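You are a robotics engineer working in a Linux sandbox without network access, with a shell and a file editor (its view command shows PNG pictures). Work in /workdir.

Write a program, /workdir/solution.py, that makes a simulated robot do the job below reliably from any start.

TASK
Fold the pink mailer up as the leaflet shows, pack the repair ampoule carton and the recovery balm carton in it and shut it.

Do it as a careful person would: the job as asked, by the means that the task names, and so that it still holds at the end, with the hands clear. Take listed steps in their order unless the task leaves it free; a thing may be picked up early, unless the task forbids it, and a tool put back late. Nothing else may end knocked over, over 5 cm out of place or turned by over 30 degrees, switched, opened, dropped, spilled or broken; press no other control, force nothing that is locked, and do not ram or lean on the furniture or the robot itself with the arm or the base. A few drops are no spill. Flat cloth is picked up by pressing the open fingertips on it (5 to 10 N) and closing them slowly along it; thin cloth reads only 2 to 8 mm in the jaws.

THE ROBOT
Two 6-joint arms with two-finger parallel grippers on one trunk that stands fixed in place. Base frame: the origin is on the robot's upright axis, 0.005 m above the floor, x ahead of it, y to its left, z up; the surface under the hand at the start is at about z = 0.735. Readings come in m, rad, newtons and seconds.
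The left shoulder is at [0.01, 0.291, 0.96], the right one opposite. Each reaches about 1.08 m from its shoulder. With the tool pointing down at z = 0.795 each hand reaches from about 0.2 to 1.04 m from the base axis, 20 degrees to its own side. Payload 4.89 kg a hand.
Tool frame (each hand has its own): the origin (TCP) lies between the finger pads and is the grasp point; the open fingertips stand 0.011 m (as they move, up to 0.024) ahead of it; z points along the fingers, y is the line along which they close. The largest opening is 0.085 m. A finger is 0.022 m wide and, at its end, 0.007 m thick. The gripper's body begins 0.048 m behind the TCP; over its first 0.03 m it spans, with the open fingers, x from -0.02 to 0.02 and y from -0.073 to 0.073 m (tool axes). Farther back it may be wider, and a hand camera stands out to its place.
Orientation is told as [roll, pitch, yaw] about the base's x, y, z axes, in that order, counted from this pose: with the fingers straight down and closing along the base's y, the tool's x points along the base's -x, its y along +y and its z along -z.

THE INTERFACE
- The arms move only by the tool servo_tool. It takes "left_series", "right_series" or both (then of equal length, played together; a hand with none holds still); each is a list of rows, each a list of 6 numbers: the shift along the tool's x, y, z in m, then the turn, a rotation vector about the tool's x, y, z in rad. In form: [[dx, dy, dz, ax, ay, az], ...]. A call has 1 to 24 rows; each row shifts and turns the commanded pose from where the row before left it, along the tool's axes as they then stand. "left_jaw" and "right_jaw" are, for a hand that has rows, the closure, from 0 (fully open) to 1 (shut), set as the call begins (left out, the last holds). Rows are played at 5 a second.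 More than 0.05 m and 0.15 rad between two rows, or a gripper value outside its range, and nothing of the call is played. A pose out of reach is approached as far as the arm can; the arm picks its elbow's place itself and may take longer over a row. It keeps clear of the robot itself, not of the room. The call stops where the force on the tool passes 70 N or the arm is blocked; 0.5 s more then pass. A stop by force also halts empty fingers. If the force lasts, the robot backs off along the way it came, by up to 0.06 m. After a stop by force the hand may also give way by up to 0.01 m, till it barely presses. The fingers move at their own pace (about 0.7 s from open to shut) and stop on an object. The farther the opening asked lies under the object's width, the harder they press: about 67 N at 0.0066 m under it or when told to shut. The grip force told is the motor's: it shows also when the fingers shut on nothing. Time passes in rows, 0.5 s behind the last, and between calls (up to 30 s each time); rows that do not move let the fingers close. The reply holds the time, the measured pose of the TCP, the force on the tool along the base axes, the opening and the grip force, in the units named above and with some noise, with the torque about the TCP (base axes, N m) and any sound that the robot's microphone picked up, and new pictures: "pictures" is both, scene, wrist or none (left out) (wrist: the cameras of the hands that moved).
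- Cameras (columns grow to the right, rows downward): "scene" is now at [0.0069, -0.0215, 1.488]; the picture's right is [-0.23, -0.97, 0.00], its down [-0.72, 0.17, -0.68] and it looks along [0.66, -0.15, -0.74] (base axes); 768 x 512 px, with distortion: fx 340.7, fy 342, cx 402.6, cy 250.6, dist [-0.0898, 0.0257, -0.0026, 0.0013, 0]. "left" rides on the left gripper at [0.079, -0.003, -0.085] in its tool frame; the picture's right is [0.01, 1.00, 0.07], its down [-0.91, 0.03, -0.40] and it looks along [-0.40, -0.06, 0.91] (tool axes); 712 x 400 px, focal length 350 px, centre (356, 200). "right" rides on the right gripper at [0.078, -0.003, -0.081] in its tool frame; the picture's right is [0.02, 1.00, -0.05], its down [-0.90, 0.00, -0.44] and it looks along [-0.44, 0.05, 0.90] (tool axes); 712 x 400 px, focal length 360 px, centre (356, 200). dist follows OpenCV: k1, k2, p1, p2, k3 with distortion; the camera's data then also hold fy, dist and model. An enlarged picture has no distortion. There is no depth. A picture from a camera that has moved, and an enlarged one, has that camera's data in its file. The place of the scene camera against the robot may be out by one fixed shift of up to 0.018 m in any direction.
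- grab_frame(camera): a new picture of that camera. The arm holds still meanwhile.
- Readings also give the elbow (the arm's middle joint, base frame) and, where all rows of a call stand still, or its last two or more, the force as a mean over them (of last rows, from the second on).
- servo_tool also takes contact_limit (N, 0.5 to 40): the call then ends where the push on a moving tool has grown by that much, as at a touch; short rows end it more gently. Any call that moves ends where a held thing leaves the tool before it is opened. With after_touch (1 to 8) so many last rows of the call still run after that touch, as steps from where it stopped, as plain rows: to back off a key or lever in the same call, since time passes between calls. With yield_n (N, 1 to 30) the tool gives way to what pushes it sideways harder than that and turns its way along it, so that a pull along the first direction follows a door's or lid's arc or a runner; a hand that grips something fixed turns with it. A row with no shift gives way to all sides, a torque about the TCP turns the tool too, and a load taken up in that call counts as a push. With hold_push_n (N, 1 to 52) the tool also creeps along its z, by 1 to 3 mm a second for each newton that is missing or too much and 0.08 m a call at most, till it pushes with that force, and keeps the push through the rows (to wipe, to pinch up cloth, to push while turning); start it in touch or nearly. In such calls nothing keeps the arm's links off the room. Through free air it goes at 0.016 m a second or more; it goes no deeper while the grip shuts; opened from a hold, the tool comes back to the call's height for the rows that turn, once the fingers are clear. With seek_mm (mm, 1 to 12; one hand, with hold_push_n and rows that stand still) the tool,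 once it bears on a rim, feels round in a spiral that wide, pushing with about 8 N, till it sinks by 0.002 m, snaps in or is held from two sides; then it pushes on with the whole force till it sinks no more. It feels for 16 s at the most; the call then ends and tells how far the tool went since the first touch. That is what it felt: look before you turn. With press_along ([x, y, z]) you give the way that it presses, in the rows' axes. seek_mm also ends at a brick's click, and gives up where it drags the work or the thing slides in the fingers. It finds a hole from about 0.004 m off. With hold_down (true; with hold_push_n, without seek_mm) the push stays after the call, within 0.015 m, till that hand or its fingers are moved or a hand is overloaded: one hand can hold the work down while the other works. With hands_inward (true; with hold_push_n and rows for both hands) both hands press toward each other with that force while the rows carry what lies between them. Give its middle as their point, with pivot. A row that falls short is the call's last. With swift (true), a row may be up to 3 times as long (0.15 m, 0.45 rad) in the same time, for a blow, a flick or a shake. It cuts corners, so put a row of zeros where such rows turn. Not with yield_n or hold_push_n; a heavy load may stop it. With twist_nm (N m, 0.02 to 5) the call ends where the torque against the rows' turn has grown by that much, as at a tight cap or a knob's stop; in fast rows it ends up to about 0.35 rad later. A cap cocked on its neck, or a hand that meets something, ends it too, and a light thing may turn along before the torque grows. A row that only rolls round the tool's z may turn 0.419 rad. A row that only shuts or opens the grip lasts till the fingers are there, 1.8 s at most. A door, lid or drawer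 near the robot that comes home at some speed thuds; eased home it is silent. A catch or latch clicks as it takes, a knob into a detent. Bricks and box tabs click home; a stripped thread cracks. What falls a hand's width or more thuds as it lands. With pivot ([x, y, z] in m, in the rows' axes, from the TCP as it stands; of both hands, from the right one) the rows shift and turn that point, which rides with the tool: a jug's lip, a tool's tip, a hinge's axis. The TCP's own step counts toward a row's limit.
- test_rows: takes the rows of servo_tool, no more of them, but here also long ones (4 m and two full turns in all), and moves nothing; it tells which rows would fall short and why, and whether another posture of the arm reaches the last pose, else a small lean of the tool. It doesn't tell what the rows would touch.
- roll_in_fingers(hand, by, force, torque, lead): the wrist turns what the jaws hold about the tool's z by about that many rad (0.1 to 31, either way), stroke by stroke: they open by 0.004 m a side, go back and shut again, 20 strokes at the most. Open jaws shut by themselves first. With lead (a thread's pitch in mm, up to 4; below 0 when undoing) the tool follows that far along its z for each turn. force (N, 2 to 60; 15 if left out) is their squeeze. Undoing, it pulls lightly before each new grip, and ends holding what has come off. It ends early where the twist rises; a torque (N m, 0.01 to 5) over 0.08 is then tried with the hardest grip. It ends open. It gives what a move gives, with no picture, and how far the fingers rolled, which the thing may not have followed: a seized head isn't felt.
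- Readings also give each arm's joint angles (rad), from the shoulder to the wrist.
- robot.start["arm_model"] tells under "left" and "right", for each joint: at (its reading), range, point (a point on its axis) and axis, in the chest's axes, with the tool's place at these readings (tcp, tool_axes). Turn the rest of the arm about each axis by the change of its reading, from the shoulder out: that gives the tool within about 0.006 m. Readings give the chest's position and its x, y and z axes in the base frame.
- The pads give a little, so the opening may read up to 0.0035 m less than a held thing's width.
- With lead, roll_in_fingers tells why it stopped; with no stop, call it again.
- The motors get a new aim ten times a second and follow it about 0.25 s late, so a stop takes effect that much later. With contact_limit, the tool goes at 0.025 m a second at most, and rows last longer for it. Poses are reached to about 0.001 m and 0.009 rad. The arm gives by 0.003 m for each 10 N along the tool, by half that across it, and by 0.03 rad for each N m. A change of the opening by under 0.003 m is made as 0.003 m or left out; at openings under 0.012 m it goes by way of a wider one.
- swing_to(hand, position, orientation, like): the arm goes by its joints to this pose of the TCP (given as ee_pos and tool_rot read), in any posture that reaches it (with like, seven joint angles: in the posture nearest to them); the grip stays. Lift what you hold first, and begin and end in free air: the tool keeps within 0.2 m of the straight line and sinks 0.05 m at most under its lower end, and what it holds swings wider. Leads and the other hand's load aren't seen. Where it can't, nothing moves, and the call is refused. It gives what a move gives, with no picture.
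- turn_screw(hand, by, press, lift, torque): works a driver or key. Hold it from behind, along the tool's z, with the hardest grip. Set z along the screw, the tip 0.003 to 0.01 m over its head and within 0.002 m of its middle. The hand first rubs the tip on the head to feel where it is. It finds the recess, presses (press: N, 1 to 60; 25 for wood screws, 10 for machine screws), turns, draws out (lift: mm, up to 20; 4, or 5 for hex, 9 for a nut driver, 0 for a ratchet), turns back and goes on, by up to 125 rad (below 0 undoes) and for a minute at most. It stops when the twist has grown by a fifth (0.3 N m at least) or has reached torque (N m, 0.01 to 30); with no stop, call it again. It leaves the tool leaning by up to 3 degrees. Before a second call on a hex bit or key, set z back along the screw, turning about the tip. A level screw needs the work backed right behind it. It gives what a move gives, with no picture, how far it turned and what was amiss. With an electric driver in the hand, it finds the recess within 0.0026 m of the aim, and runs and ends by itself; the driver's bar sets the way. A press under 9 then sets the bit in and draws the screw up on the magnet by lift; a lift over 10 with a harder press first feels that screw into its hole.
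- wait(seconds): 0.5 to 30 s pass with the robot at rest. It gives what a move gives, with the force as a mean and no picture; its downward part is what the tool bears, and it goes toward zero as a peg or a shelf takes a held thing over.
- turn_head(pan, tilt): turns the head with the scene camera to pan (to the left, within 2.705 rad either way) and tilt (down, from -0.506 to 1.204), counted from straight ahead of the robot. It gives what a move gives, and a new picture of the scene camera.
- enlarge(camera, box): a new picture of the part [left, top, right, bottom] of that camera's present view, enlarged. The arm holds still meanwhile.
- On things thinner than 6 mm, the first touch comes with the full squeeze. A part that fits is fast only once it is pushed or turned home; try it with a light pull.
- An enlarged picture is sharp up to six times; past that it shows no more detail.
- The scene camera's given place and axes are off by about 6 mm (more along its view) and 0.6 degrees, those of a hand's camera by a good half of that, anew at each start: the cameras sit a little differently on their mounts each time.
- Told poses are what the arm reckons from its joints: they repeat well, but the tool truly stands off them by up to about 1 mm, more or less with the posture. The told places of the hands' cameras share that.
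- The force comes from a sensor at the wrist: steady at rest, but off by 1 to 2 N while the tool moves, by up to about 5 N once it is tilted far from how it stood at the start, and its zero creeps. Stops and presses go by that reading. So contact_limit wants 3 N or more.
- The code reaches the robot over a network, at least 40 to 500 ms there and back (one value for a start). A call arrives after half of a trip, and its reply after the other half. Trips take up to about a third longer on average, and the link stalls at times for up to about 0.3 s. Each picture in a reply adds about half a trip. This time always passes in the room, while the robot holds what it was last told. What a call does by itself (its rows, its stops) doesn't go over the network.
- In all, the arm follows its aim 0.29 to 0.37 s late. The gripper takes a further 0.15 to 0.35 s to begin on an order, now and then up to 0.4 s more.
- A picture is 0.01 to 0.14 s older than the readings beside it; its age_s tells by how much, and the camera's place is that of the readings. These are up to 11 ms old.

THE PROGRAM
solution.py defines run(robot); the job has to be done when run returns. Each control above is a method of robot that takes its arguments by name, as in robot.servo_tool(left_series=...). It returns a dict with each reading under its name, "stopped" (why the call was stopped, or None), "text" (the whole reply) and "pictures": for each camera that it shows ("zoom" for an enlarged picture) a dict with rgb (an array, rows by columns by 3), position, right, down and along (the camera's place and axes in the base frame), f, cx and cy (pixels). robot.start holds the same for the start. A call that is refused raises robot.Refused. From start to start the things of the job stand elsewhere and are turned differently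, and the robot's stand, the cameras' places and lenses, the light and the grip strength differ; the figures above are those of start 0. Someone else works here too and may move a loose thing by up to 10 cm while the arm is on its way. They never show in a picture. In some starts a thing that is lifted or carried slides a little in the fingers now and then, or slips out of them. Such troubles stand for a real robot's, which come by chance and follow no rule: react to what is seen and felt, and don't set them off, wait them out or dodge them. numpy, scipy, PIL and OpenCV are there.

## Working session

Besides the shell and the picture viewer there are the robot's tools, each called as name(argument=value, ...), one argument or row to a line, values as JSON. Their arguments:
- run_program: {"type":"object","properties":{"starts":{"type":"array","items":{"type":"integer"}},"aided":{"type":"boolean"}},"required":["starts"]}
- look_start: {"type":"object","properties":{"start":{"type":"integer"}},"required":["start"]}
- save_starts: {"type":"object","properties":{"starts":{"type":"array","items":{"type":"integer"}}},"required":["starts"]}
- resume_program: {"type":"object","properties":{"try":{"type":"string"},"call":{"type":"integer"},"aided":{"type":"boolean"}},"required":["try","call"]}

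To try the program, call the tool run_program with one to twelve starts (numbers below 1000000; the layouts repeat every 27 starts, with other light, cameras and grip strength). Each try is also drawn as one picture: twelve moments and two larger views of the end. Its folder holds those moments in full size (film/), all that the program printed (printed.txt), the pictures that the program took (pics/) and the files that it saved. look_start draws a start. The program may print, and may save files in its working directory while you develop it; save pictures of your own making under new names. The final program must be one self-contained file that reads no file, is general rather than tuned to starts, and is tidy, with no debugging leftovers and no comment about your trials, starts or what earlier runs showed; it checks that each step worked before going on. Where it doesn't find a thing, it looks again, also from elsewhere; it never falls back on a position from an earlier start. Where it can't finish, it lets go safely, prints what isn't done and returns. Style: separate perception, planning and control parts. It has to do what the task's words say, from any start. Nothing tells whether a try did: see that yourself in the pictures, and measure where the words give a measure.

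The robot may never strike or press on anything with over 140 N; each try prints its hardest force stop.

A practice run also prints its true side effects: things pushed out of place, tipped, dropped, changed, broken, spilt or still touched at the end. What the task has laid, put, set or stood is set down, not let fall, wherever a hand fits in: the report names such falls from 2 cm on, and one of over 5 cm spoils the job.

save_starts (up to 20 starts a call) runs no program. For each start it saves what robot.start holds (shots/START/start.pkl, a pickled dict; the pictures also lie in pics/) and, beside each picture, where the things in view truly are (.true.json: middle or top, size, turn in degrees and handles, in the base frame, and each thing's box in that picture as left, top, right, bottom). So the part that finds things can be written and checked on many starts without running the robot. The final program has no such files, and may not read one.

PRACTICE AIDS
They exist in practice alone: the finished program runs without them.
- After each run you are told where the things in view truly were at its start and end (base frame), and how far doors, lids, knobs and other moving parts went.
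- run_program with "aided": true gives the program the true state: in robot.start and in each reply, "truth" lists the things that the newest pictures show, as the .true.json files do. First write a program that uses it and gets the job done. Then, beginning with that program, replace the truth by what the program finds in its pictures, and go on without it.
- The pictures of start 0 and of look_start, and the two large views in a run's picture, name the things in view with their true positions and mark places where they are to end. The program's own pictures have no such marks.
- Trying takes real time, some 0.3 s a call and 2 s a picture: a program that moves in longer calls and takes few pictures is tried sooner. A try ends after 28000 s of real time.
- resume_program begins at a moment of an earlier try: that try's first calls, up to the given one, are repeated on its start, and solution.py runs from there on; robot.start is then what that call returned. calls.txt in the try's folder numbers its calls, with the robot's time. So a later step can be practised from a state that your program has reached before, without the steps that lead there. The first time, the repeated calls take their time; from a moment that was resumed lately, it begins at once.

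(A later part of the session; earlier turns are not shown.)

```bash
cd /workdir/dev && cat src/b_perception.py
```

```text
# ============================================================================
# Perception
# ============================================================================

class View:
    """A picture with its camera, in mm."""

    def __init__(self, picture, camera):
        self.camera = camera
        self.rgb = np.asarray(picture["rgb"], np.float32)
        self.told = shift(*1000 * np.array(picture["position"]))
        axes = np.column_stack([picture[axis] for axis in ("right", "down", "along")])
        self.told[:3, :3] = Rotation.from_matrix(axes).as_matrix()
        self.pose = self.told
        self.focal = np.array([picture["f"], picture.get("fy", picture["f"])])
        self.centre = np.array([picture["cx"], picture["cy"]]) - 0.5
        self.lens = picture.get("dist", (0, 0, 0, 0, 0))

    def mount(self, error):
        """Correct the told pose by a shift and a turn in the camera's own axes."""
        self.pose = self.told @ shift(*error[:3]) @ turn(error[3:], 1)
        return self

    def project(self, points):
        local = apply(inverse(self.pose), points)
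        x, y = np.moveaxis(local[..., :2] / np.maximum(local[..., 2:], 1), -1, 0)
        k1, k2, p1, p2, k3 = self.lens
        r2 = x * x + y * y
        gain = 1 + k1 * r2 + k2 * r2 ** 2 + k3 * r2 ** 3
        bent = (x * gain + 2 * p1 * x * y + p2 * (r2 + 2 * x * x),
                y * gain + p1 * (r2 + 2 * y * y) + 2 * p2 * x * y)
        return np.stack(bent, -1) * self.focal + self.centre

    def sample(self, points):
        """The colours at a grid of points; black outside the picture."""
        return cv2.remap(self.rgb, self.project(points).astype(np.float32), None, cv2.INTER_LINEAR)


def grid(frame, half_u, half_v, step):
    """Points on a frame's ground plane, in rows along u."""
    u, v = np.meshgrid(np.arange(-half_u, half_u + 1, step), np.arange(-half_v, half_v + 1, step))
    return apply(frame, np.dstack([u, v, 0 * u]))


def table_white(view, frame):
    """The colour of the bare table round a frame, which shows the light's cast."""
    colours = view.sample(grid(frame @ shift(y=120), 450, 240, 10)).reshape(-1, 3)
    colours = colours[colours.min(1) > 70]
    if len(colours) < 20:
        return np.full(3, 200.0)
    ratio = colours[:, 0] / colours[:, 1]
    return np.median(colours[ratio < np.percentile(ratio, 20) + 0.06], axis=0)


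def pinkness(view, frame):
    """Per pixel: about 0 on anything grey, 1 or more on the mailer."""
    white = table_white(view, frame)
    return (view.rgb[..., 0] - view.rgb[..., 1] * white[0] / white[1]) / 45


def fill(polygons, shape):
    mask = np.zeros(shape, np.uint8)
    for polygon in polygons:
        cv2.fillPoly(mask, [np.round(np.clip(polygon, -9999, 9999) * 16).astype(np.int32)], 1, shift=4)
    return mask


def pick(image, pixels):
    return cv2.remap(image, np.float32(pixels), None, cv2.INTER_LINEAR, borderMode=cv2.BORDER_REPLICATE)


def eye_in(view, frame):
    return apply(inverse(frame), view.pose[:3, 3])


class Overlay:
    """Compares the mailer's outline with the pink in a view, both thrown onto the table."""

    STEP = 4.0

    def __init__(self, view, frame, half=560):
        self.view, self.frame, self.half = view, frame, half
        points = grid(frame, half, half, self.STEP)
        pink = np.clip(2 * pick(pinkness(view, frame), view.project(points)) - 1, -1, 1)
        hidden = view.sample(points).max(-1) < 45
        self.votes = np.float32(np.where(hidden, 0, pink))

    def shape(self, frame, folds):
        eye = eye_in(self.view, self.frame)
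        outlines = [apply(inverse(self.frame) @ frame, face) for face in faces(folds, eye_in(self.view, frame))]
        thrown = [eye[:2] + (face - eye)[:, :2] * eye[2] / np.maximum(eye[2] - face[:, 2:], 20)
                  for face in outlines]
        return fill([(face + self.half) / self.STEP for face in thrown], self.votes.shape)

    def best_frame(self, frame, folds, yaws):
        found = []
        for yaw in yaws:
            shape = self.shape(frame @ turn(Z, yaw), folds)
            left, top, width, height = cv2.boundingRect(shape)
            stamp = np.float32(shape[top:top + height, left:left + width])
            _, score, _, place = cv2.minMaxLoc(cv2.matchTemplate(self.votes, stamp, cv2.TM_CCORR))
            way = self.frame[:3, :2] @ (np.subtract(place, (left, top)) * self.STEP)
            found.append((score - 0.5 * abs(yaw), shift(*way) @ frame @ turn(Z, yaw)))
        return max(found, key=lambda item: item[0])[1]

    def best_fold(self, frame, folds, name):
        angles = np.arange(-10, 131, 4)
        scores = [(self.shape(frame, {**folds, name: angle}) * self.votes).sum() for angle in angles]
        return angles[np.argmax(scores - 0.3 * abs(angles - folds.get(name, 0)))]

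    def agreement(self, frame, folds):
        """The share of the outline's inside that is pink, of what can be seen of it."""
        votes = self.votes[self.shape(frame, folds) > 0]
        return (votes > 0).sum() / max((votes != 0).sum(), len(votes) / 2)


def edge_weights(spacing=5.0):
    """Matrices that make points along all panel edges, and their directions, from the corners."""
    corners = np.eye(sum(len(panel.outline) for panel in PANELS.values()))
    points, directions, first = [], [], 0
    for panel in PANELS.values():
        count = len(panel.outline)
        for here, there in zip(range(count), np.roll(range(count), -1)):
            length = np.linalg.norm(panel.outline[there] - panel.outline[here])
            along = (corners[first + there] - corners[first + here]) / length
            for distance in np.arange(3, length - 2, spacing):
                points.append(corners[first + here] + distance * along)
                directions.append(along)
        first += count
    return np.array(points), np.array(directions)


EDGE_POINTS, EDGE_DIRECTIONS = edge_weights()


def corners_in(view, frame, folds):
    return apply(frame, np.vstack(faces(folds, eye_in(view, frame))))


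def edge_marks(view, pink, frame, folds, reach):
    """Pair points of the expected outline with the nearest end of the pink, within reach mm."""
    scale = view.focal[0] / np.linalg.norm(eye_in(view, frame))
    corners = corners_in(view, frame, folds)
    pixels = view.project(EDGE_POINTS @ corners)
    normals = (view.project((EDGE_POINTS + EDGE_DIRECTIONS) @ corners) - pixels) @ [[0, 1], [-1, 0]]
    normals /= np.linalg.norm(normals, axis=1, keepdims=True) + 1e-9
    shape = fill([view.project(apply(frame, face)) for face in faces(folds, eye_in(view, frame))], pink.shape)
    aside = normals * max(4 * scale, 2)
    behind, ahead = pick(np.float32(shape), [pixels - aside, pixels + aside]).round()
    normals *= (behind - ahead)[:, None]
    offsets = np.linspace(-1.5, 1.5, 61) * max(reach * scale, 4)
    profiles = pick(np.clip(pink, 0, 1 if reach > 4 else 3), pixels[:, None] + offsets[:, None] * normals[:, None])
    drops = -ndimage.gaussian_filter1d(profiles, 4, order=1)[:, 10:-10] * 10
    peak = drops.argmax(1)
    good = (drops.max(1) > 0.25) & (peak > 0) & (peak < 40)
    found = pixels + offsets[10 + peak, None] * normals
    return EDGE_POINTS[good], found[good], normals[good] / scale


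MOUNT_SPREAD = {"scene": [10.0] * 3 + [0.6] * 3, "left": [3.0] * 3 + [0.35] * 3, "right": [3.0] * 3 + [0.35] * 3}

Fit = namedtuple("Fit", "frame folds mounts misfit")


def fit_outline(views, frame, folds, loose=(), calibrate=False):
    """Settle the mailer's place and its loose creases, or the cameras' mounts, on the seen edges."""
    cameras = sorted({view.camera for view in views}) if calibrate else []
    spread = np.concatenate([[50, 50, 20] + [3] * len(loose), *(MOUNT_SPREAD[name] for name in cameras)])
    pinks = [np.float32(pinkness(view, frame)) for view in views]

    def unpack(guess):
        guess = guess * spread
        mounts = dict(zip(cameras, guess[3 + len(loose):].reshape(-1, 6)))
        for view in views if calibrate else ():
            view.mount(mounts[view.camera])
        bent = {name: folds.get(name, 0) + more for name, more in zip(loose, guess[3:])}
        return frame @ shift(*guess[:2]) @ turn(Z, guess[2]), {**folds, **bent}, mounts

    def gaps(guess):
        place, angles, _ = unpack(guess)
        return np.concatenate([((view.project(weights @ corners_in(view, place, angles)) - found) * normals).sum(1)
                               for view, (weights, found, normals) in zip(views, marks)])

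    def residuals(guess):
        gap = gaps(guess)
        return np.r_[gap / np.hypot(1, 3 * gap / reach), guess]

    guess = np.zeros(len(spread))
    for reach in (24, 16, 10, 6, 4) if calibrate else (12, 7, 4):
        place, angles, _ = unpack(guess)
        marks = [edge_marks(view, pink, place, angles, reach) for view, pink in zip(views, pinks)]
        guess = least_squares(residuals, guess, max_nfev=15, ftol=1e-4).x
    left = np.abs(gaps(guess))
    return Fit(*unpack(guess), np.median(left) if len(left) > 30 * len(views) else np.inf)


def find_blank(view):
    """The rough place of the flat blank anywhere in front of the robot, or None."""
    ahead = shift(750, 0, 738) @ turn(Z, -90)
    overlay = Overlay(view, ahead, half=720)
    frame = overlay.best_frame(ahead, {}, range(-90, 91, 3))
    return frame if overlay.agreement(frame, {}) > 0.8 else None


def find_mailer(view, frame, folds, creases):
    """The fit of the partly folded mailer near its last place, with these creases sought anew; or None."""
    overlay, folds = Overlay(view, frame), dict(folds)
    for yaws in (range(-40, 41, 4), range(-4, 5, 2)):
        frame = overlay.best_frame(frame, folds, yaws)
        for name in creases:
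            folds[name] = overlay.best_fold(frame, folds, name)
    springy = [name for name in ("left outer", "right outer", "back") if 15 < folds.get(name, 0) < 80]
    springy += ["lid", "tuck", "left wing", "right wing"] * (folds.get("back", 0) > 15)
    fit = fit_outline([view], frame, folds, sorted({*creases, *springy}))
    return fit if fit.misfit < 1.5 and overlay.agreement(fit.frame, fit.folds) > 0.6 else None


def find_table_edge(views, frame):
    """The frame on the table's front edge nearest to frame, its v into the table; or None."""
    depth, found = 320, []
    for yaw in np.arange(-125, -55, 0.5):
        across = shift(*frame[:3, 3]) @ turn(Z, yaw) @ shift(y=-depth / 2)
        points = grid(across, 300, depth / 2, 1)[:, ::10]
        light = np.hstack([view.sample(points).mean(-1) for view in views])
        rises = np.clip(light[2:] - light[:-2], 0, 60) * (np.roll(light, 4, axis=0)[1:-1] > 0)
        strength = rises.mean(1)
        found.append((strength.max(), across @ shift(y=strength.argmax() + 1 - depth / 2)))
    strength, edge = max(found, key=lambda item: item[0])
    return edge if strength > 8 else None


def purple(red, green, blue):
    return np.minimum(red, blue) - green - 1.5 * np.maximum(red - blue, 0)


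def light_green(red, green, blue):
    return green - np.maximum(red, blue)


CARTONS = {"repair ampoule carton": purple, "recovery balm carton": light_green}
CARTON_HEIGHT = 19.0

Carton = namedtuple("Carton", "frame width length")


def find_carton(view, frame, colour, half=(700, 450)):
    """The largest patch of a carton's colour round a frame, as a box with its length along v; or None."""
    step = 0.5 if max(half) < 200 else 2.0
    points = grid(frame @ shift(z=CARTON_HEIGHT), *half, step)
    tint = colour(*np.moveaxis(view.sample(points) / table_white(view, frame), -1, 0))
    tint = cv2.GaussianBlur(tint, (0, 0), 1 / step)
    broad = cv2.blur(np.clip(tint, -0.05, 0.2), (int(30 / step),) * 2)
    if broad.max() < 0.03:
        return None
    mask = np.uint8(tint > 0.55 * broad.max())
    mask = cv2.morphologyEx(mask, cv2.MORPH_OPEN, np.ones((int(3 / step),) * 2))
    bridge = cv2.getStructuringElement(cv2.MORPH_ELLIPSE, (int(16 / step) + 1,) * 2)
    labels = ndimage.label(cv2.dilate(mask, bridge))[0]
    patch = points[(labels == labels.flat[broad.argmax()]) & (mask > 0)]
    if len(patch) * step ** 2 < 500:
        return None
    _, sides, yaw = cv2.minAreaRect(np.float32(patch[:, :2]))
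    yaw = wrap(yaw + 90 * (sides[0] > sides[1]) + 90, 180) - 90
    below = shift(*view.pose[:2, 3], frame[2, 3]) @ turn(Z, yaw)
    local = apply(inverse(below), patch)[:, :2]
    low, high = local.min(0), local.max(0)
    # A side that faces the camera is seen down to its foot on the table.
    foot = 1 / (1 - CARTON_HEIGHT / eye_in(view, frame)[2])
    low, high = np.where(low > 0, low * foot, low), np.where(high < 0, high * foot, high)
    width, length = high - low
    if not (14 < width < 62 and 70 < length < 120):
        return None
    return Carton(below @ shift(*(low + high) / 2), width, length)


def shows_inside(view, frame, colour):
    """Whether a carton's colour is seen on the box's floor."""
    points = grid(frame @ shift(z=CARTON_HEIGHT), 80, 50, 2)
    tint = colour(*np.moveaxis(view.sample(points) / table_white(view, frame), -1, 0))
    return (cv2.blur(tint, (3, 3)) > 0.03).sum() > 100


class Eyes:
    """Takes pictures and applies what is known of the cameras' mounts."""

    def __init__(self, robot):
        self.robot = robot
        self.mounts = {name: np.zeros(6) for name in MOUNT_SPREAD}
        self.scene = View(robot.start["pictures"]["scene"], "scene")

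    def grab(self, camera):
        picture = self.robot.grab_frame(camera=camera)["pictures"][camera]
        return View(picture, camera).mount(self.mounts[camera])

    def turn_head(self, pan, tilt):
        self.scene = View(self.robot.turn_head(pan=pan, tilt=tilt)["pictures"]["scene"], "scene")

    def zoom(self, points):
        """An enlarged picture of the scene camera that takes in these points."""
        pixels = self.scene.mount(self.mounts["scene"]).project(points)
        whole = np.array(self.scene.rgb.shape[1::-1])
        half = whole / 2 * np.clip(((np.ptp(pixels, axis=0) + 24) / whole).max(), 1 / 6, 0.9)
        middle = np.clip((pixels.min(0) + pixels.max(0)) / 2, half, whole - half)
        box = [int(edge) for edge in (*middle - half, *middle + half)]
        picture = self.robot.enlarge(camera="scene", box=box)["pictures"]["zoom"]
        return View(picture, "scene").mount(self.mounts["scene"])
```

```bash
cd /workdir/dev && cat src/c_planning.py src/d_control.py
```

```text
# ============================================================================
# Planning
# ============================================================================
# Poses of the tool in the mailer's frame, written for the right hand and mirrored for the left.

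OPEN, SHUT = 85.0, 0.0
ORIGIN, TIP, HEEL, TOE = (0, 0, 0), (0, 0, 24), (-11, 0, 24), (11, 0, 24)
PAD = 6.5


def finger_reach(opening):
    """How far the fingertips stand ahead of the tool's origin."""
    return np.sqrt(57.49 ** 2 - (opening / 2 - 5.7) ** 2) - 33.1


def tool(out=0.0, front=0.0, spin=90.0):
    """An attitude: pointing down, with the camera spun from the robot's side (0) to the other
    hand's (90), then leaning out to the hand's own side and to the front."""
    down = np.eye(4)
    down[:3, :3] = np.column_stack([-V, -U, -Z])
    return turn(U, front) @ turn(V, out) @ turn(Z, -spin) @ down


def put(point, attitude, tip):
    """The pose with that attitude whose own point tip lies at point."""
    return shift(*point) @ attitude @ shift(*-np.asarray(tip, float))


def touch(point, normal, attitude):
    """The pose in which the shut fingertips touch a surface at that point."""
    facing = attitude[:3, :3].T @ normal
    half = np.array([TOE[0], PAD])
    contact = -half * np.clip(facing[:2] / 0.3, -1, 1)
    overlap = half @ np.abs(facing[:2]) + contact @ facing[:2]
    return put(point + overlap * normal, attitude, (*contact, TIP[2]))


def for_hand(side, pose):
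    return np.diag([side, 1, 1, 1]) @ pose @ np.diag([1, side, 1, 1])


def arc(pose_at, *angles, step=7.0):
    """The poses along a fold that runs through these angles."""
    return [pose_at(angle) for start, end in zip(angles, angles[1:]) for angle in sweep(start, end, step)]


PARKED = put((300, -60, 180), tool(15, spin=0), TIP)
OVERVIEW = put((150, -60, 310), tool(15, spin=0), TIP)
SIDE_VIEW = put((210, 60, 270), tool(45), TIP)
LOOKOUTS = (PARKED, shift(20, 110, 60) @ PARKED, OVERVIEW, shift(120, 0, 80) @ PARKED)


# --- Sliding the blank until its front wall overhangs the table

EDGE_DISTANCE = 70.0


def on_side_flap(height):
    return put((125, 0, height), tool(20), HEEL)


def work_place(edge, obstacles):
    """The place along the table's edge that leaves room beside the blank and suits both arms."""
    def cost(place):
        spots = [apply(inverse(place), obstacle) for obstacle in obstacles]
        crowding = [max(0, np.interp(v, (40, 150, 300), (335, 270, 220)) - abs(u)) for u, v, _ in spots]
        return np.sum(np.square(crowding)) + (0.15 * place[1, 3]) ** 2

    return min((edge @ shift(along, EDGE_DISTANCE) for along in range(-120, 121, 5)), key=cost)


# --- Back wall

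FROM_FRONT = turn(Z, 15) @ tool(front=60, spin=0)


def on_overhang(height):
    return put((30, -104 + 3 * (height < -10), height), FROM_FRONT, TOE)


def on_floor(height):
    return put((-10, -20, height), FROM_FRONT, TOE)


def under_wing(u):
    return put((u, 182, 24), tool(64), TOE)


def under_lid(angle):
    flat = (68, np.interp(angle, (65, 100), (182, 165)), 0)
    clearance = (0, 13 * sin(angle), max(0, -11 * cos(angle)))
    return put(apply(turn(U, angle, (0, HALF_DEPTH, SKIN)), flat) + clearance, tool(64), TOE)


# --- Front wall, by which the mailer is also held

WALL_GAP = 30.0


def on_front_wall(angle=90.0, radius=59.0):
    upright = put((45, -HALF_DEPTH, SKIN + radius), tool(50), ORIGIN)
    return turn(U, 90 - angle, (0, -HALF_DEPTH, SKIN)) @ upright


# --- Ears

FRONT, BACK = -1, 1


def behind_ear(end, angle, radius=38.0):
    upright = (EAR_CREASE + radius * cos(angle) + SKIN * sin(angle),
               end * (HALF_DEPTH - radius * sin(angle) + 11 * cos(angle)), 24)
    lean, swerve = (12, 25 * np.clip((angle - 60) / 80, 0, 1)) if end == BACK else (0, 0)
    u, v, z = apply(turn(U, -lean, (0, HALF_DEPTH, SKIN)), upright)
    return put((u, v, max(z, 24)), turn(Z, -swerve) @ tool(45), TOE)


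EARS_GAP = 26.0


def on_ears(back_wall, radius=61.0):
    """One fingertip on each ear of a side; the back one draws its ear and the back wall upright."""
    angle = back_wall - np.interp(back_wall, (70, 90), (53, 56.5))
    point = (np.interp(back_wall, (70, 78, 90), (96, 87, 85)),
             HALF_DEPTH - radius * sin(angle), SKIN + radius * cos(angle))
    return put(point, tool(15), (0, EARS_GAP / 2 + PAD, finger_reach(EARS_GAP)))


# --- Side walls

def scoop(u, height):
    """The lower finger of the open hand as a shovel."""
    return put((u, 0, height), tool(45, spin=0), (0, -OPEN / 2, finger_reach(OPEN)))


def under_side_flap(angle):
    return scoop(HALF_WIDTH + 112 * cos(angle) + SKIN * sin(angle), SKIN + 112 * sin(angle))


ROLL_GAP = 48.0
PINCHES = ((29, 24, 0), (26, 15, 0), (20, 15, 1), (14, 20, 2), (14, 24, -1), (7, 24, -1))


def inner_finger(u, height):
    return put((u, 0, height), tool(spin=0), (0, ROLL_GAP / 2 + 5, finger_reach(ROLL_GAP) - 5))


def against_side_flap(angle):
    return inner_finger(99 + 131 * cos(angle), 131 * sin(angle) - 24)


def over_wall_top(angle):
    return inner_finger(HALF_WIDTH - 7 * sin(angle / 2) - 34 * sin(angle) + 8.5 * cos(angle),
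                        RIM + 7 * cos(angle / 2) + 34 * cos(angle) + 8.5 * sin(angle))


def astride_side_wall(gap, height, lean):
    """The outer finger lies against the outer wall while the inner one closes in."""
    return put((HALF_WIDTH + 2, 0, height), tool(lean, spin=0), (0, -gap / 2, finger_reach(gap)))


def on_wall_top(height):
    return put((84, 0, height), tool(spin=0), TIP)


# --- Cartons (in the carton's frame, the same for both hands)

CARTON_VIEW = put((0, 30, 110), tool(spin=0), TIP)


def carton_grip(carton):
    return put((0, -14, 5), tool(spin=0), (0, 0, finger_reach(carton.width)))


def berth(side, carton, push, height):
    """A carton's place against the back wall, rolled so that the knuckles clear the side wall."""
    place = shift(side * 35, HALF_DEPTH - SKIN - carton.length / 2 + push, height)
    return place @ turn(V, -side * 13, (-side * carton.width / 2, 0, 0))


# --- Lid

WING_GAP, WING_PINCH = 70.0, 10.0


def behind_wing(angle):
    point = (WING_CREASE + 40 * cos(angle) + 6 * sin(angle), HALF_DEPTH - 40 * sin(angle) + 6 * cos(angle), RIM + 50)
    return put(point, tool(65), (0, -WING_GAP / 2 - 3, finger_reach(WING_GAP) - 4))


def astride_lid(gap):
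    return put((48, HALF_DEPTH + SKIN, RIM + 50), tool(65), (0, gap / 2, finger_reach(gap) - 4))


def along_lid(lean):
    return np.array([0, -sin(lean), cos(lean)])


def off_lid(lean):
    return np.array([0, cos(lean), sin(lean)])


def lid_point(lid, radius):
    return (0, HALF_DEPTH, RIM) + radius * along_lid(lid)


def on_tuck(lid, tuck, attitude=None):
    lean = lid + tuck
    if attitude is None:
        attitude = tool(np.interp(lean, (110, 160), (42, 30)), np.clip(lean - 125, -15, 20), spin=0)
    return touch(lid_point(lid, LID) + 45 * along_lid(lean) + SKIN * off_lid(lean), off_lid(lean), attitude)


def behind_lid(lid):
    attitude = tool(40, np.clip(lid - 45, -25, 10), spin=0)
    return touch(lid_point(lid, 30) + SKIN * off_lid(lid), off_lid(lid), attitude)


def on_lid(lid):
    return touch(lid_point(lid, 92) + (25, 0, SKIN), Z, tool(30, 20, spin=0))


# ============================================================================
# Control
# ============================================================================

TOOL_AT_ZERO = np.diag([-1.0, 1.0, -1.0])
MAX_ROWS = 24


class Arms:
    """Moves both hands through poses in the base frame and keeps the newest readings."""

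    def __init__(self, robot):
        self.robot = robot
        self.reading = robot.start
        self.aim = {side: self.pose(side) for side in SIDES}
        self.clicks = 0

    def pose(self, side):
        pose = shift(*1000 * np.array(self.reading[HAND[side] + "_ee_pos"]))
        told = Rotation.from_euler("xyz", self.reading[HAND[side] + "_tool_rot"])
        pose[:3, :3] = told.as_matrix() @ TOOL_AT_ZERO
        return pose

    def force(self, side):
        return np.array(self.reading[HAND[side] + "_force"])

    def opening(self, side):
        return 1000 * self.reading[HAND[side] + "_width"]

    def squeeze(self, side):
        return self.reading[HAND[side] + "_grasp_force"]

    def move(self, paths, jaws=None, step=45.0, rest=0, carrying=False, **options):
        """Play one pose or a list of poses per hand, at most step mm a row; jaws are openings in mm.

        Returns False if a touch that was asked for ended the move.
        """
        jaws = jaws or {}
        tracks = self._interpolate({**{side: self.aim[side] for side in jaws}, **paths}, step, rest)
        while len(next(iter(tracks.values()))) > 1:
            order = {HAND[side] + "_series": self._rows(track[:MAX_ROWS + 1]) for side, track in tracks.items()}
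            order.update({HAND[side] + "_jaw": float(1 - gap / OPEN) for side, gap in jaws.items()})
            self.reading = self.robot.servo_tool(**order, **options)
            stop, text = self.reading["stopped"], self.reading["text"]
            self.clicks += "".join(re.findall("heard:.*", text)).count("click")
            if stop:
                row = int(re.search(r"row (\d+)", stop + " row 1").group(1))
                ahead = {**self.aim, **{side: track[min(row, len(track) - 1):] for side, track in tracks.items()}}
                self.aim = {side: self.pose(side) for side in SIDES}
                if "contact_limit" in options and "changed" in stop:
                    return False
                if carrying or "left the tool" not in stop:
                    raise Failure("a move " + stop)
                # Card that springs away from the pads also counts as having left the tool.
                tracks = self._interpolate(ahead, step, rest)
                continue
            for side, track in tracks.items():
                tracks[side] = track = track[min(MAX_ROWS, len(track) - 1):]
                self.aim[side] = self.pose(side) if HAND[side] + " hand out of reach" in text else track[0]
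            for side, track in tracks.items():
                if np.linalg.norm(track[0][:3, 3] - self.aim[side][:3, 3]) > 30:
                    raise Failure(f"the {HAND[side]} hand cannot reach its place")
                track[0] = self.aim[side]
        return True

    def _interpolate(self, paths, step, rest):
        paths = {side: np.reshape(path, (-1, 4, 4)) for side, path in paths.items()}
        tracks = {side: [self.aim[side]] for side in paths}
        for index in range(max(map(len, paths.values()))):
            legs, count = {}, 1
            for side, path in paths.items():
                leg = inverse(tracks[side][-1]) @ path[min(index, len(path) - 1)]
                spin = Rotation.from_matrix(leg[:3, :3]).as_rotvec(degrees=True)
                legs[side] = tracks[side][-1], leg[:3, 3], spin
                size = max(np.linalg.norm(leg[:3, 3]) / step, np.linalg.norm(spin) / 8)
                count = max(count, int(np.ceil(size - 1e-6)))
            for side, (start, way, spin) in legs.items():
                tracks[side] += [start @ shift(*way * part) @ turn(spin, part)
                                 for part in np.arange(1, count + 1) / count]
        return {side: track + track[-1:] * rest for side, track in tracks.items()}

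    @staticmethod
    def _rows(track):
        legs = [inverse(before) @ after for before, after in zip(track, track[1:])]
        return [np.r_[leg[:3, 3] / 1000, Rotation.from_matrix(leg[:3, :3]).as_rotvec()].round(7).tolist()
                for leg in legs]

    def set_jaws(self, jaws, rest=0):
        self.move({}, jaws, rest=rest)

    def lift(self, sides, height, **options):
        return self.move({side: shift(z=height) @ self.aim[side] for side in sides}, **options)

    def press_down(self, sides, force):
        """From 4 mm above a surface, press on it with that force and with none along it."""
        self.lift(sides, 0, rest=2)
        zero = {side: self.force(side) for side in sides}
        self.lift(sides, -6.5, step=2.5, rest=2)
        for _ in range(5):
            goals = {}
            for side in sides:
                felt = self.force(side) - zero[side]
                if abs(felt[2] - force) > 0.15 * force or np.hypot(*felt[:2]) > 1.5:
                    along = felt[:2] * force / max(felt[2], force / 4)
                    goals[side] = shift(*0.25 * along, 0.4 * (felt[2] - force)) @ self.aim[side]
            if not goals:
                return
            self.move(goals, step=3, rest=2)
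```

```bash
cd /workdir/dev && cat src/e_job.py; cat dv2.py; cat tape.py; cat ld.py
```

```text
SIDE_WALL = ("outer", "top", "inner")


class Job:
    """The leaflet's steps. Each checks its result and raises Failure if it has to be done again."""

    def __init__(self, robot):
        self.arms = Arms(robot)
        self.eyes = Eyes(robot)
        self.frame = None       # of the mailer
        self.edge = None        # of the table
        self.folds = {}         # the creases' angles, as last seen or as expected
        self.holder = None      # the hand that has the front wall
        self.way_back = {}      # for a hand with a carton, the path that puts it back
        self.berths = {}        # the side of the box in which each packed carton lies

    def steps(self):
        yield "find the mailer", self.survey
        yield "raise the back wall", self.raise_back_wall
        yield "raise the front wall", self.raise_front_wall
        for side in (RIGHT, LEFT):
            yield f"fold in the {HAND[side]} ears", partial(self.fold_ears, side)
        for side in SIDES:
            yield f"raise the {HAND[side]} outer wall", partial(self.raise_outer_wall, side)
        for side in SIDES:
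            yield f"lock the {HAND[side]} inner wall", partial(self.lock_inner_wall, side)
        for name in CARTONS:
            yield f"pack the {name}", partial(self.pack, name)
        yield "fold the lid's wings and tuck flap", self.fold_lid_flaps
        yield "shut the lid", self.shut_lid

    # --- Moves and looks that all steps share

    def go(self, paths, jaws=None, **options):
        placed = {side: self.frame @ for_hand(side, np.array(path)) for side, path in paths.items()}
        return self.arms.move(placed, jaws, **options)

    def park(self, *sides):
        paths = {}
        for side in sides or SIDES:
            raised = for_hand(side, inverse(self.frame) @ self.arms.aim[side])
            raised[2, 3] = max(raised[2, 3], 140)
            paths[side] = [raised, PARKED]
        self.go(paths)

    def look(self, *creases):
        """Find the mailer again, and how far these creases are folded."""
        for margin in (50, 200):
            corners = apply(self.frame, np.vstack(faces(self.folds)))
            view = self.eyes.zoom(np.vstack([corners + margin * way for way in (U, -U, V, -V)]))
            fit = find_mailer(view, self.frame, self.folds, creases)
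            if fit:
                self.frame, self.folds = fit.frame, fit.folds
                return
        raise Failure("the mailer is not to be seen as expected")

    def expect(self, crease, least):
        if self.folds.get(crease, 0) < least:
            raise Failure(f"the {crease} crease stands at {self.folds.get(crease, 0):.0f} degrees")

    def hold(self, side):
        """Have this hand hold the front wall upright, taking it over from the other if need be."""
        if self.holder == side and self.arms.opening(side) > 1.5:
            return
        if self.holder and self.arms.opening(self.holder) < 1.5:
            raise Failure("the front wall slipped from the fingers")
        angle = 90 if self.holder else self.folds.get("front", 0)
        near = on_front_wall(angle, 100)
        self.go({side: [shift(z=np.interp(angle, (0, 90), (90, 40))) @ near, near]}, {side: WALL_GAP})
        self.go({side: on_front_wall(angle)}, step=15)
        self.arms.set_jaws({side: SHUT})
        if not 1.5 < self.arms.opening(side) < 6:
            raise Failure("the fingers missed the front wall")
        self.let_go()
        self.holder = side
        if angle < 89:
            self.go({side: arc(on_front_wall, angle, 90)})
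        self.folds["front"] = 90

    def let_go(self):
        side, self.holder = self.holder, None
        if side:
            self.arms.set_jaws({side: WALL_GAP})
            self.park(side)

    def carry(self, frame):
        """Slide the held mailer to another place."""
        self.arms.move({self.holder: frame @ inverse(self.frame) @ self.arms.aim[self.holder]}, step=10)
        self.frame = frame

    def withdraw(self):
        """Put back what is carried, let go of the mailer and take the hands away."""
        way_back, self.way_back, self.holder = self.way_back, {}, None
        for side, path in way_back.items():
            if self.arms.squeeze(side) > 5:
                self.arms.move({side: path[:-1]}, step=25)
                self.arms.move({side: path[-1]}, step=5, contact_limit=4)
        self.arms.set_jaws({side: min(OPEN, self.arms.opening(side) + 16) for side in SIDES})
        if self.frame is not None:
            self.park()

    # --- Finding things

    def survey(self):
        """Find the blank, feel the table's height, and line up all three cameras on the blank."""
        for pan in (None, 0.0, 0.5, -0.5):
            if pan is not None:
                self.eyes.turn_head(pan, 0.8)
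            self.frame = find_blank(self.eyes.grab("scene"))
            if self.frame is not None:
                break
        else:
            raise Failure("no pink blank is in sight")

        self.go(both([on_side_flap(120), on_side_flap(30)]), both(SHUT))
        for side in SIDES:
            if self.go({side: on_side_flap(-30)}, step=5, contact_limit=4):
                raise Failure("the table was not felt under the blank")
        self.frame[2, 3] = np.mean([apply(self.arms.pose(side), HEEL)[2] for side in SIDES]) - 2 * SKIN - 0.5
        self.arms.lift(SIDES, 80)

        views, facing = [], shift(*self.frame[:3, 3]) @ turn(Z, -90)
        for pose in (OVERVIEW, SIDE_VIEW, PARKED):
            self.arms.move({side: facing @ for_hand(side, pose) for side in SIDES}, both(OPEN))
            if pose is not PARKED:
                views += [self.eyes.grab(camera) for camera in HAND.values()]
        views.append(self.eyes.zoom(apply(self.frame, np.vstack(faces({})))))
        fit = fit_outline(views, self.frame, {}, calibrate=True)
        if fit.misfit > 0.8:
            raise Failure("the cameras disagree about the blank")
        self.frame, self.eyes.mounts = fit.frame, fit.mounts
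        self.edge = find_table_edge(views[2:4], self.frame)
        if self.edge is None:
            raise Failure("the table's front edge is not in sight")

    def spot_carton(self, name, views):
        """The carton as the nearest of these cameras sees it, or None."""
        sights = [(view, find_carton(view, self.frame @ shift(y=100), CARTONS[name])) for view in views]
        sights = [(np.linalg.norm(eye_in(view, carton.frame)), carton) for view, carton in sights if carton]
        return min(sights, key=lambda sight: sight[0])[1] if sights else None

    def hand_views(self):
        return [self.eyes.grab(camera) for camera in HAND.values()]

    # --- Walls

    def slide_to_edge(self):
        views = self.hand_views()
        cartons = [self.spot_carton(name, views) for name in CARTONS]
        goal = work_place(self.edge, [carton.frame[:3, 3] for carton in cartons if carton])
        for _ in range(4):
            way = inverse(self.frame) @ goal
            (along, across), yaw = way[:2, 3], heading(way[:, 0])
            if abs(along) < 15 and abs(across) < 4 and abs(yaw) < 1.5:
                return
            self.go(both([on_side_flap(80), on_side_flap(20), on_side_flap(7)]), both(SHUT))
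            self.arms.press_down(SIDES, 8)
            lag = 1 + 4 / np.linalg.norm([along, across, 2 * yaw])
            drags = [self.frame @ shift(part * along, part * across) @ turn(Z, part * yaw) @ inverse(self.frame)
                     for part in sweep(0, lag, 0.15)]
            self.arms.move({side: np.array(drags) @ self.arms.aim[side] for side in SIDES}, step=10)
            self.arms.lift(SIDES, 30, step=15)
            self.frame = goal
            self.park()
            self.look()
        raise Failure("the blank does not stay at the table's edge")

    def raise_back_wall(self):
        """Tip the blank over the table's edge, reach under its lid and fold it up from there."""
        if self.folds.get("back", 0) < 55:
            self.slide_to_edge()
            self.go({LEFT: [on_overhang(110), on_overhang(30)],
                     RIGHT: [shift(z=90) @ under_wing(150), shift(z=30) @ under_wing(150)]}, both(SHUT))
            self.go({LEFT: [on_overhang(height) for height in (6, -5, -13)], RIGHT: under_wing(150)}, step=6)
            self.go({RIGHT: under_wing(68)}, step=14)
            self.go({LEFT: [on_overhang(height) for height in (-5, 5, 35)]}, step=6)
            self.go({LEFT: on_floor(35)})
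            self.go({LEFT: on_floor(7)}, step=8)
            self.arms.press_down([LEFT], 22)
            self.frame = self.frame @ shift(y=-3)
            self.go({RIGHT: arc(under_lid, 11, *[136, 62] * 3)})
            self.go({RIGHT: [shift(80, 20) @ under_lid(62), shift(180, 0, 30) @ under_lid(62)],
                     LEFT: [on_floor(15), shift(0, -30) @ on_floor(40)]})
            self.folds.update({"back": 70, "right wing": 20})
            self.park()
            self.look("back", "right wing")
        self.expect("back", 55)

    def raise_front_wall(self):
        self.hold(LEFT)
        self.go({LEFT: arc(on_front_wall, 90, 120, 90)})
        from_edge = apply(inverse(self.edge), self.frame[:3, 3])[1]
        self.carry(self.frame @ shift(y=max(0, 95 - from_edge)))
        self.look("front")
        self.expect("front", 70)

    def fold_ears(self, side):
        self.hold(-side)
        for end in (BACK, FRONT):
            ear = partial(behind_ear, end)
            self.go({side: [shift(40, 0, 70) @ ear(-35, 75), shift(z=35) @ ear(-35, 75), ear(-35)]}, {side: SHUT})
            self.go({side: [*arc(ear, -35, 144, 145, 60, 144, 145, 70, step=13), shift(70, 0, 15) @ ear(70)]})
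        ears = [f"{HAND[side]} {end} ear" for end in ("front", "back")]
        self.folds.update(dict.fromkeys(ears, 75))
        overlay = Overlay(self.eyes.grab(HAND[side]), self.frame)
        self.folds.update({name: overlay.best_fold(self.frame, self.folds, name) for name in ears})
        self.park(side)
        self.look("back")
        for name in ears:
            self.expect(name, 40)

    def raise_outer_wall(self, side):
        """Tilt the mailer until the side flap leaves the table, shovel under it and lift it."""
        holder, name = -side, HAND[side] + " outer"
        self.hold(holder)
        held = for_hand(holder, inverse(self.frame) @ self.arms.aim[holder])
        foot, tilt = (92, 8.5) if self.folds.get(HAND[holder] + " outer", 0) > 20 else (222, 6)

        def tilted(angle):
            return turn(V, angle, (foot, 0, 0)) @ held

        def leaning(angle):
            return turn(U, angle, (0, -HALF_DEPTH, SKIN)) @ held

        self.go({side: [scoop(250, 110), scoop(245, 40)]}, {side: OPEN})
        self.go({holder: arc(tilted, 0, tilt, step=1.5), side: scoop(235, 10)})
        self.go({side: scoop(203, 10)}, step=12)
        self.go({holder: arc(tilted, tilt, 0, step=1.5) + arc(leaning, 0, 25)})
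        self.go({side: arc(under_side_flap, 5, 100)})
        self.go({side: [*arc(under_side_flap, 100, 30, step=10), shift(110) @ under_side_flap(30)]})
        self.go({holder: arc(leaning, 25, 0)})
        self.folds[name] = 40
        self.park(side)
        self.look(name, "back")
        self.expect(name, 28)

    def lock_inner_wall(self, side):
        """Roll the inner wall over the ears and press its tabs into the floor's slots."""
        other = -side
        if self.folds.get(HAND[other] + " outer", 0) > 75:
            self.hold(other)
        else:
            self.hold(side)
            back = np.clip(self.folds["back"], 58, 75)
            self.go({other: [on_ears(back, 150), on_ears(back, 74)]}, {other: EARS_GAP})
            self.go({other: [on_ears(back), *arc(on_ears, back, 90), shift(z=-3) @ on_ears(90)]}, step=3)
            self.let_go()

        outside = shift(30) @ against_side_flap(28)
        self.go({side: [shift(z=100) @ outside, outside, *arc(against_side_flap, 27, 90)]}, {side: ROLL_GAP})
        self.go({side: [*arc(over_wall_top, 0, 110, step=10), shift(10) @ astride_side_wall(ROLL_GAP, 26, 0)]}, step=7)
        self.arms.clicks = 0
        for gap, height, lean in PINCHES:
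            self.go({side: astride_side_wall(gap, height, lean)}, {side: gap}, step=2, rest=1)
        for _ in range(6):
            if self.arms.clicks >= 2 or self.arms.force(side)[2] > 48:
                break
            self.arms.lift([side], -6, step=2, rest=1)
        self.go({side: astride_side_wall(gap, 16, 0)}, step=6)
        self.arms.set_jaws({side: 26})
        self.go({side: on_wall_top(85)})
        if self.arms.clicks:
            self.arms.set_jaws({side: SHUT})
            self.go({side: [on_wall_top(height) for height in (68, 58, 57, 75)]}, step=5)
        if not self.holder:
            self.go({other: shift(0, -10, 60) @ on_ears(90)}, step=10)
        self.let_go()
        self.folds.update({f"{HAND[side]} {name}": 90 if self.arms.clicks else 50 for name in SIDE_WALL})
        if self.arms.clicks:
            self.folds.update({name: 89 for name in ("front", "back", HAND[side] + " front ear", HAND[side] + " back ear")})
        self.park()
        self.look(HAND[side] + " outer")
        self.expect(HAND[side] + " outer", 75)

    # --- Cartons

    def seek_carton(self, name):
        for lookout in LOOKOUTS:
            self.go(both(lookout), both(OPEN))
            carton = self.spot_carton(name, self.hand_views())
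            if carton:
                return carton
        raise Failure(f"the {name} is not in sight")

    def is_packed(self, name):
        view = self.eyes.zoom(apply(self.frame, np.vstack(faces(self.folds))))
        return shows_inside(view, self.frame, CARTONS[name])

    def pick_up(self, name):
        carton = self.seek_carton(name)
        side = RIGHT if apply(inverse(self.frame), carton.frame[:3, 3])[0] > 0 else LEFT
        self.park(-side)
        for _ in range(3):
            self.arms.move({side: carton.frame @ CARTON_VIEW})
            before, carton = carton, find_carton(self.eyes.grab(HAND[side]), carton.frame, CARTONS[name], (170, 170))
            if not carton:
                raise Failure(f"the {name} is no longer where it was")
            if np.linalg.norm(carton.frame[:3, 3] - before.frame[:3, 3]) < 10:
                break
        grip = carton.frame @ carton_grip(carton)
        self.arms.move({side: shift(z=24) @ grip}, {side: carton.width + 24}, step=30)
        if not self.arms.move({side: grip}, step=5, contact_limit=6):
            raise Failure(f"the fingers did not get round the {name}")
        for gap in carton.width - np.arange(0, 15, 3.2):
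            self.arms.set_jaws({side: gap}, rest=3)
            if self.arms.squeeze(side) > 18 and self.arms.opening(side) > gap + 2:
                return side, carton
        raise Failure(f"the fingers closed beside the {name}")

    def pack(self, name):
        """Lay the carton in crosswise, lining the box up by a light push on its lid."""
        if name in self.berths and self.is_packed(name):
            return
        hand, carton = self.pick_up(name)
        taken = [side for other, side in self.berths.items() if other != name]
        side = self.berths[name] = -taken[0] if taken else hand
        grip = carton_grip(carton)

        def over_berth(push, height):
            return self.frame @ berth(side, carton, push, height) @ grip

        beside = [self.frame @ shift(hand * 230, -25, height) @ grip for height in (12, 85)]
        route = [carton.frame @ grip, shift(z=12) @ carton.frame @ grip, *beside, over_berth(-25, 85), over_berth(-8, 74)]
        self.way_back = {hand: route[::-1]}
        self.arms.move({hand: route}, step=30, carrying=True)
        self.arms.move({hand: [over_berth(4, 72), over_berth(2.5, 72)]}, step=5, carrying=True)
        self.arms.move({hand: over_berth(2.5, 1)}, step=5, carrying=True, contact_limit=4)
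        if self.arms.pose(hand)[2, 3] > over_berth(0, 18)[2, 3]:
            raise Failure(f"the {name} did not go down to the box's floor")
        self.way_back = {}
        self.arms.set_jaws({hand: self.arms.opening(hand) + 6})
        self.arms.move({hand: [over_berth(2.5, 25), over_berth(0, 80)]}, step=20)
        self.park()
        self.look()
        if not self.is_packed(name):
            raise Failure(f"the {name} is not to be seen in the box")

    # --- Lid

    def pinch_wing(self, side):
        """Fold the wing flat onto the lid twice, so that it springs back no farther than square."""
        start = behind_wing(-25)
        self.go({side: [shift(90, -40, 30) @ start, shift(70) @ start, start]}, {side: WING_GAP})
        for angle in (-25, 60):
            if angle > 0:
                self.release_wing(side)
            self.go({side: arc(behind_wing, angle, 140, step=12)})
            self.go({side: astride_lid(30)}, {side: 30}, step=8)
            self.go({side: astride_lid(WING_PINCH)}, {side: WING_PINCH}, step=5, rest=3)

    def release_wing(self, side):
        self.arms.set_jaws({side: WING_GAP})
        self.go({side: arc(behind_wing, 135, 60, step=13)})

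    def fold_lid_flaps(self):
        clear = shift(90, 0, 30) @ behind_wing(60)
        creasing = partial(on_tuck, 0, attitude=tool(55, spin=0))
        self.hold(LEFT)
        self.pinch_wing(RIGHT)
        self.let_go()
        self.go({LEFT: [shift(150, -20) @ creasing(-25), shift(110) @ creasing(-25), creasing(-25)]}, {LEFT: SHUT})
        self.go({LEFT: [*arc(creasing, -25, 121, 122, 40, step=12), shift(200, 0, 10) @ creasing(40)]})
        self.pinch_wing(LEFT)
        for side in SIDES:
            self.release_wing(side)
            self.go({side: clear})
        self.folds.update({"left wing": 95, "right wing": 95, "tuck": 60})
        self.park()
        self.look("left wing", "right wing", "tuck")
        self.expect("left wing", 65)
        self.expect("right wing", 65)
        self.expect("tuck", 35)

    def shut_lid(self):
        """One finger backs the lid while the other leads the tuck flap in behind the front wall."""
        lid = np.clip(self.folds.get("lid", 0), 0, 48)
        tucked = partial(on_tuck, tuck=120)
        self.go({RIGHT: [shift(190, 20, 60) @ behind_lid(lid), shift(120, 30, 20) @ behind_lid(lid),
                         shift(0, 20, 10) @ behind_lid(lid)],
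                 LEFT: [shift(130, 0, 25) @ on_tuck(lid, 40), shift(z=15) @ on_tuck(lid, 40)]}, both(SHUT))
        self.go({RIGHT: behind_lid(lid), LEFT: on_tuck(lid, 40)}, step=8)
        self.go({LEFT: arc(partial(on_tuck, lid), 40, 120)})
        self.go({LEFT: arc(tucked, lid, 63, step=4), RIGHT: arc(behind_lid, lid, 63, step=4)})
        self.arms.lift([RIGHT], -6, step=3)
        self.go({LEFT: shift(0, -25, 3) @ tucked(63)}, step=4)
        self.go({LEFT: [shift(0, -25, 75) @ tucked(63), on_lid(50), *arc(on_lid, 50, 95, step=3)]}, rest=1)
        self.folds.update({"lid": 90, "tuck": 90})
        self.park()
        self.look("lid")
        self.expect("lid", 85)


def run(robot):
    job = Job(robot)
    steps = list(job.steps())
    for index, (name, step) in enumerate(steps):
        for attempt in range(4):
            try:
                if attempt and index:
                    job.look("front", "lid")
                step()
                break
            except (Failure, robot.Refused) as trouble:
                print(f"Trouble trying to {name}: {trouble}")
                with suppress(Failure, robot.Refused):
                    job.withdraw()
        else:
            print("Not done: " + "; ".join(name for name, _ in steps[index:]))
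            return
    print("The mailer is folded, packed and shut.")


# ---- dev logging (truth is only printed, never used)
np.set_printoptions(suppress=True, linewidth=200, precision=1)
import inspect as _ins, time as _time
_SHORT = lambda n: ''.join(w[0] for w in n.split()[2:]).upper() if n.split()[-1] != 'wing' else n.split()[2][0].upper()+'Wg'
class _Spy:
    def __init__(s, robot):
        s.r = robot; s.start = robot.start; s.Refused = robot.Refused; s.old = {}; s.note(robot.start); s.f = open('log.txt', 'w'); s.job = None
    def note(s, r): s.seen = {t['name']: t for t in r.get('truth') or []}
    def log(s, *a): print(s.r.count, *a, file=s.f, flush=True)
    def true_frame(s):
        d = s.seen; t = d['pink mailer']; c = np.array(t['centre'])*1000; M = shift(*c)@turn(Z, t['yaw'])
        L = {'front wall': (0,-54), 'back wall': (0,54), 'left outer wall': (-90.7,0), 'right outer wall': (90.7,0)}
        for k, g in (('left', -1), ('right', 1)):
            if abs(d.get(f'pink mailer {k} outer wall', {}).get('now', 9)) < 1: L[k+' wall top'] = (g*153.7, 0); L[k+' inner wall'] = (g*160.7, 0)
        A = [(0,0)]; B = [c[:2]]
        for n, p in L.items():
            if 'pink mailer '+n in d: A.append(p); B.append(np.array(d['pink mailer '+n]['pivot'][:2])*1000)
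        A = np.array(A)@[1,1j]; B = np.array(B)@[1,1j]
        if len(A) > 3:
            w = ((B-B.mean())*(A-A.mean()).conj()).sum(); w /= abs(w); o = B.mean()-w*A.mean()
            M = shift(o.real, o.imag, c[2]) @ turn(Z, np.degrees(np.angle(w)))
        return M
    def state(s):
        A = {_SHORT(n): t['now'] for n, t in sorted(s.seen.items()) if 'now' in t and 'mailer' in n}
        ch = {n: v for n, v in A.items() if abs(v-s.old.get(n, 0)) > 2.5}; s.old.update(ch); o = ' '.join(f"{n}={v:.0f}" for n, v in ch.items())
        if 'pink mailer' in s.seen and s.job and s.job.frame is not None:
            D = inverse(s.job.frame)@s.true_frame(); o += f" @{D[0,3]:.0f},{D[1,3]:.0f},{D[2,3]-2:.0f} y{heading(D[:,0]):.1f}".replace('-0,','0,').replace('-0 ','0 ')
            if s.seen['pink mailer']['tilt']: o += f" t{s.seen['pink mailer']['tilt']}"
        return o
    def __getattr__(s, name):
        def call(**kw):
            r = getattr(s.r, name)(**kw); s.note(r)
            if name == 'servo_tool':
                fr = next((f for f in _ins.stack(0)[1:] if f.function not in ('move','go','lift','set_jaws')))
                odd = [l for l in r['text'].split('\n') if not l.startswith(('time_s','left_','right_','chest','head pan','stopped','stops so')) and 'joints allow' not in l]
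                if r['stopped']: odd.insert(0, 'STOP ' + r['stopped'][11:70])
                odd = ' | '.join(odd).replace(', approached as far as the arm can','').replace(' (1 is at the shoulder)','')
                R = s.job.frame[:3,:3].T if s.job.frame is not None else np.eye(3)
                s.log(f'{fr.function[-12:]}:{fr.lineno-fr.frame.f_code.co_firstlineno}', *[f"{h[0]}{','.join(str(int(round(x))) for x in R@r[h+'_force'])} w{1000*r[h+'_width']:.0f}" for h in ('left','right') if h+'_series' in kw or np.linalg.norm(r[h+'_force']) > 6], s.state(), '!'+odd[:170] if odd else '')
                if 'reach' in odd: print(s.r.count, fr.function, odd[:150])
            return r
        return call
_look = Job.look
def _look2(self, *c):
    spy = self.arms.robot; before = dict(self.folds)
    try: _look(self, *c)
    finally: spy.log('LOOK', {k: round(float(v)) for k, v in self.folds.items() if k in c or abs(v-before.get(k,0)) > 3}, spy.state())
Job.look = _look2
_init = Job.__init__
def _init2(self, robot): _init(self, robot); robot.job = self
Job.__init__ = _init2
_withdraw = Job.withdraw
def _withdraw2(self):
    spy = self.arms.robot; spy.log('TROUBLE', _sys.exc_info()[1]); spy.troubles = spy.__dict__.get('troubles', 0)+1; print('at call', spy.r.count)
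    if spy.troubles > MAX_TROUBLES: raise KeyboardInterrupt
    _withdraw(self)
Job.withdraw = _withdraw2
_run0 = run
def run(robot):
    with suppress(KeyboardInterrupt): _run0(_Spy(robot))

# ---- dev harness: record replies, replay the first N on a resumed try
import pickle as _pk, sys as _sys, io as _io
class Tape:
    def __init__(s, robot, src, n):
        s._r = robot; s.Refused = robot.Refused; s._old = []; s.count = 0; s._out = _sys.stdout
        s._f = open('tape.pkl', 'wb'); s.start = robot.start
        if src:
            f = open(f'/workdir/runs/{src}/tape.pkl', 'rb'); s.start = _pk.load(f)
            s._old = [_pk.load(f) for _ in range(n)]; _sys.stdout = _io.StringIO()
        _pk.dump(dict(s.start), s._f)
    def __getattr__(s, name):
        def call(**kw):
            s.count += 1
            if s._old:
                nm, k, r = s._old.pop(0)
                same = nm == name and k.keys() == kw.keys() and all(k[a] == kw[a] or (np.shape(k[a]) == np.shape(kw[a]) and not isinstance(k[a], str) and np.allclose(k[a], kw[a], atol=2e-5)) for a in k)
                if not same: print('REPLAY DIFFERS at', s.count, nm, name, file=s._out)
                if not s._old: _sys.stdout = s._out
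            else:
                try: r = getattr(s._r, name)(**kw)
                except s.Refused as e: r = str(e)
            _pk.dump((name, kw, r), s._f); s._f.flush()
            if isinstance(r, str): raise s.Refused(r)
            return r
        return call
_run = run
def run(robot):
    _run(Tape(robot, *RESUME))
import pickle, json, glob
exec(''.join(open(f).read() for f in sorted(glob.glob('/workdir/dev/src/*.py'))))
np.set_printoptions(suppress=True,precision=2,linewidth=200)
def shot(i):
    s=pickle.load(open(f'/workdir/shots/{i}/start.pkl','rb')); T={}
    for c in ('left','right','scene'): T.update({t['name']:t for t in json.load(open(f'/workdir/shots/{i}/pics/000_{c}.true.json'))['things']})
    m=T['pink mailer']; return s,T,shift(*1000*np.array(m['centre'])-(0,0,2))@turn(Z,m['yaw'])
def sheet(ims, cols):
    ims=[np.clip(i if i.ndim==3 else np.dstack([i]*3),0,255).astype('u1') for i in ims]
    h=max(i.shape[0] for i in ims); w=max(i.shape[1] for i in ims)
    ims=[np.pad(i,((0,h+2-i.shape[0]),(0,w+2-i.shape[1]),(0,0))) for i in ims]; ims+=[0*ims[0]]*(-len(ims)%cols)
    cv2.imwrite('/workdir/pics/m.png',np.vstack([np.hstack(ims[k:k+cols]) for k in range(0,len(ims),cols)])[...,::-1])
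def load(run):
    f=open(glob.glob(f'/workdir/runs/{run}/tape.pkl')[0],'rb'); out=[('start',{},pickle.load(f))]
    try:
        while 1: out.append(pickle.load(f))
    except EOFError: return out
def views(T):
    return [View(p, 'scene' if c=='zoom' else c) for n,k,r in T[1:] if not isinstance(r,str) for c,p in (r.get('pictures') or {}).items()]
def draw(v,F,folds):
    im=np.ascontiguousarray(v.rgb.astype('u1'))
    for f in faces(folds,eye_in(v,F)): cv2.polylines(im,[(v.project(apply(F,f))*16).astype('i4')],True,(0,90,255),1,cv2.LINE_AA,4)
    return im
def truth(r,n): return next((t for t in r.get('truth',[]) if t['name']==n),None)
def tframe(r): m=truth(r,'pink mailer'); return shift(*1000*np.array(m['centre'])-(0,0,2))@turn(Z,m['yaw'])
```

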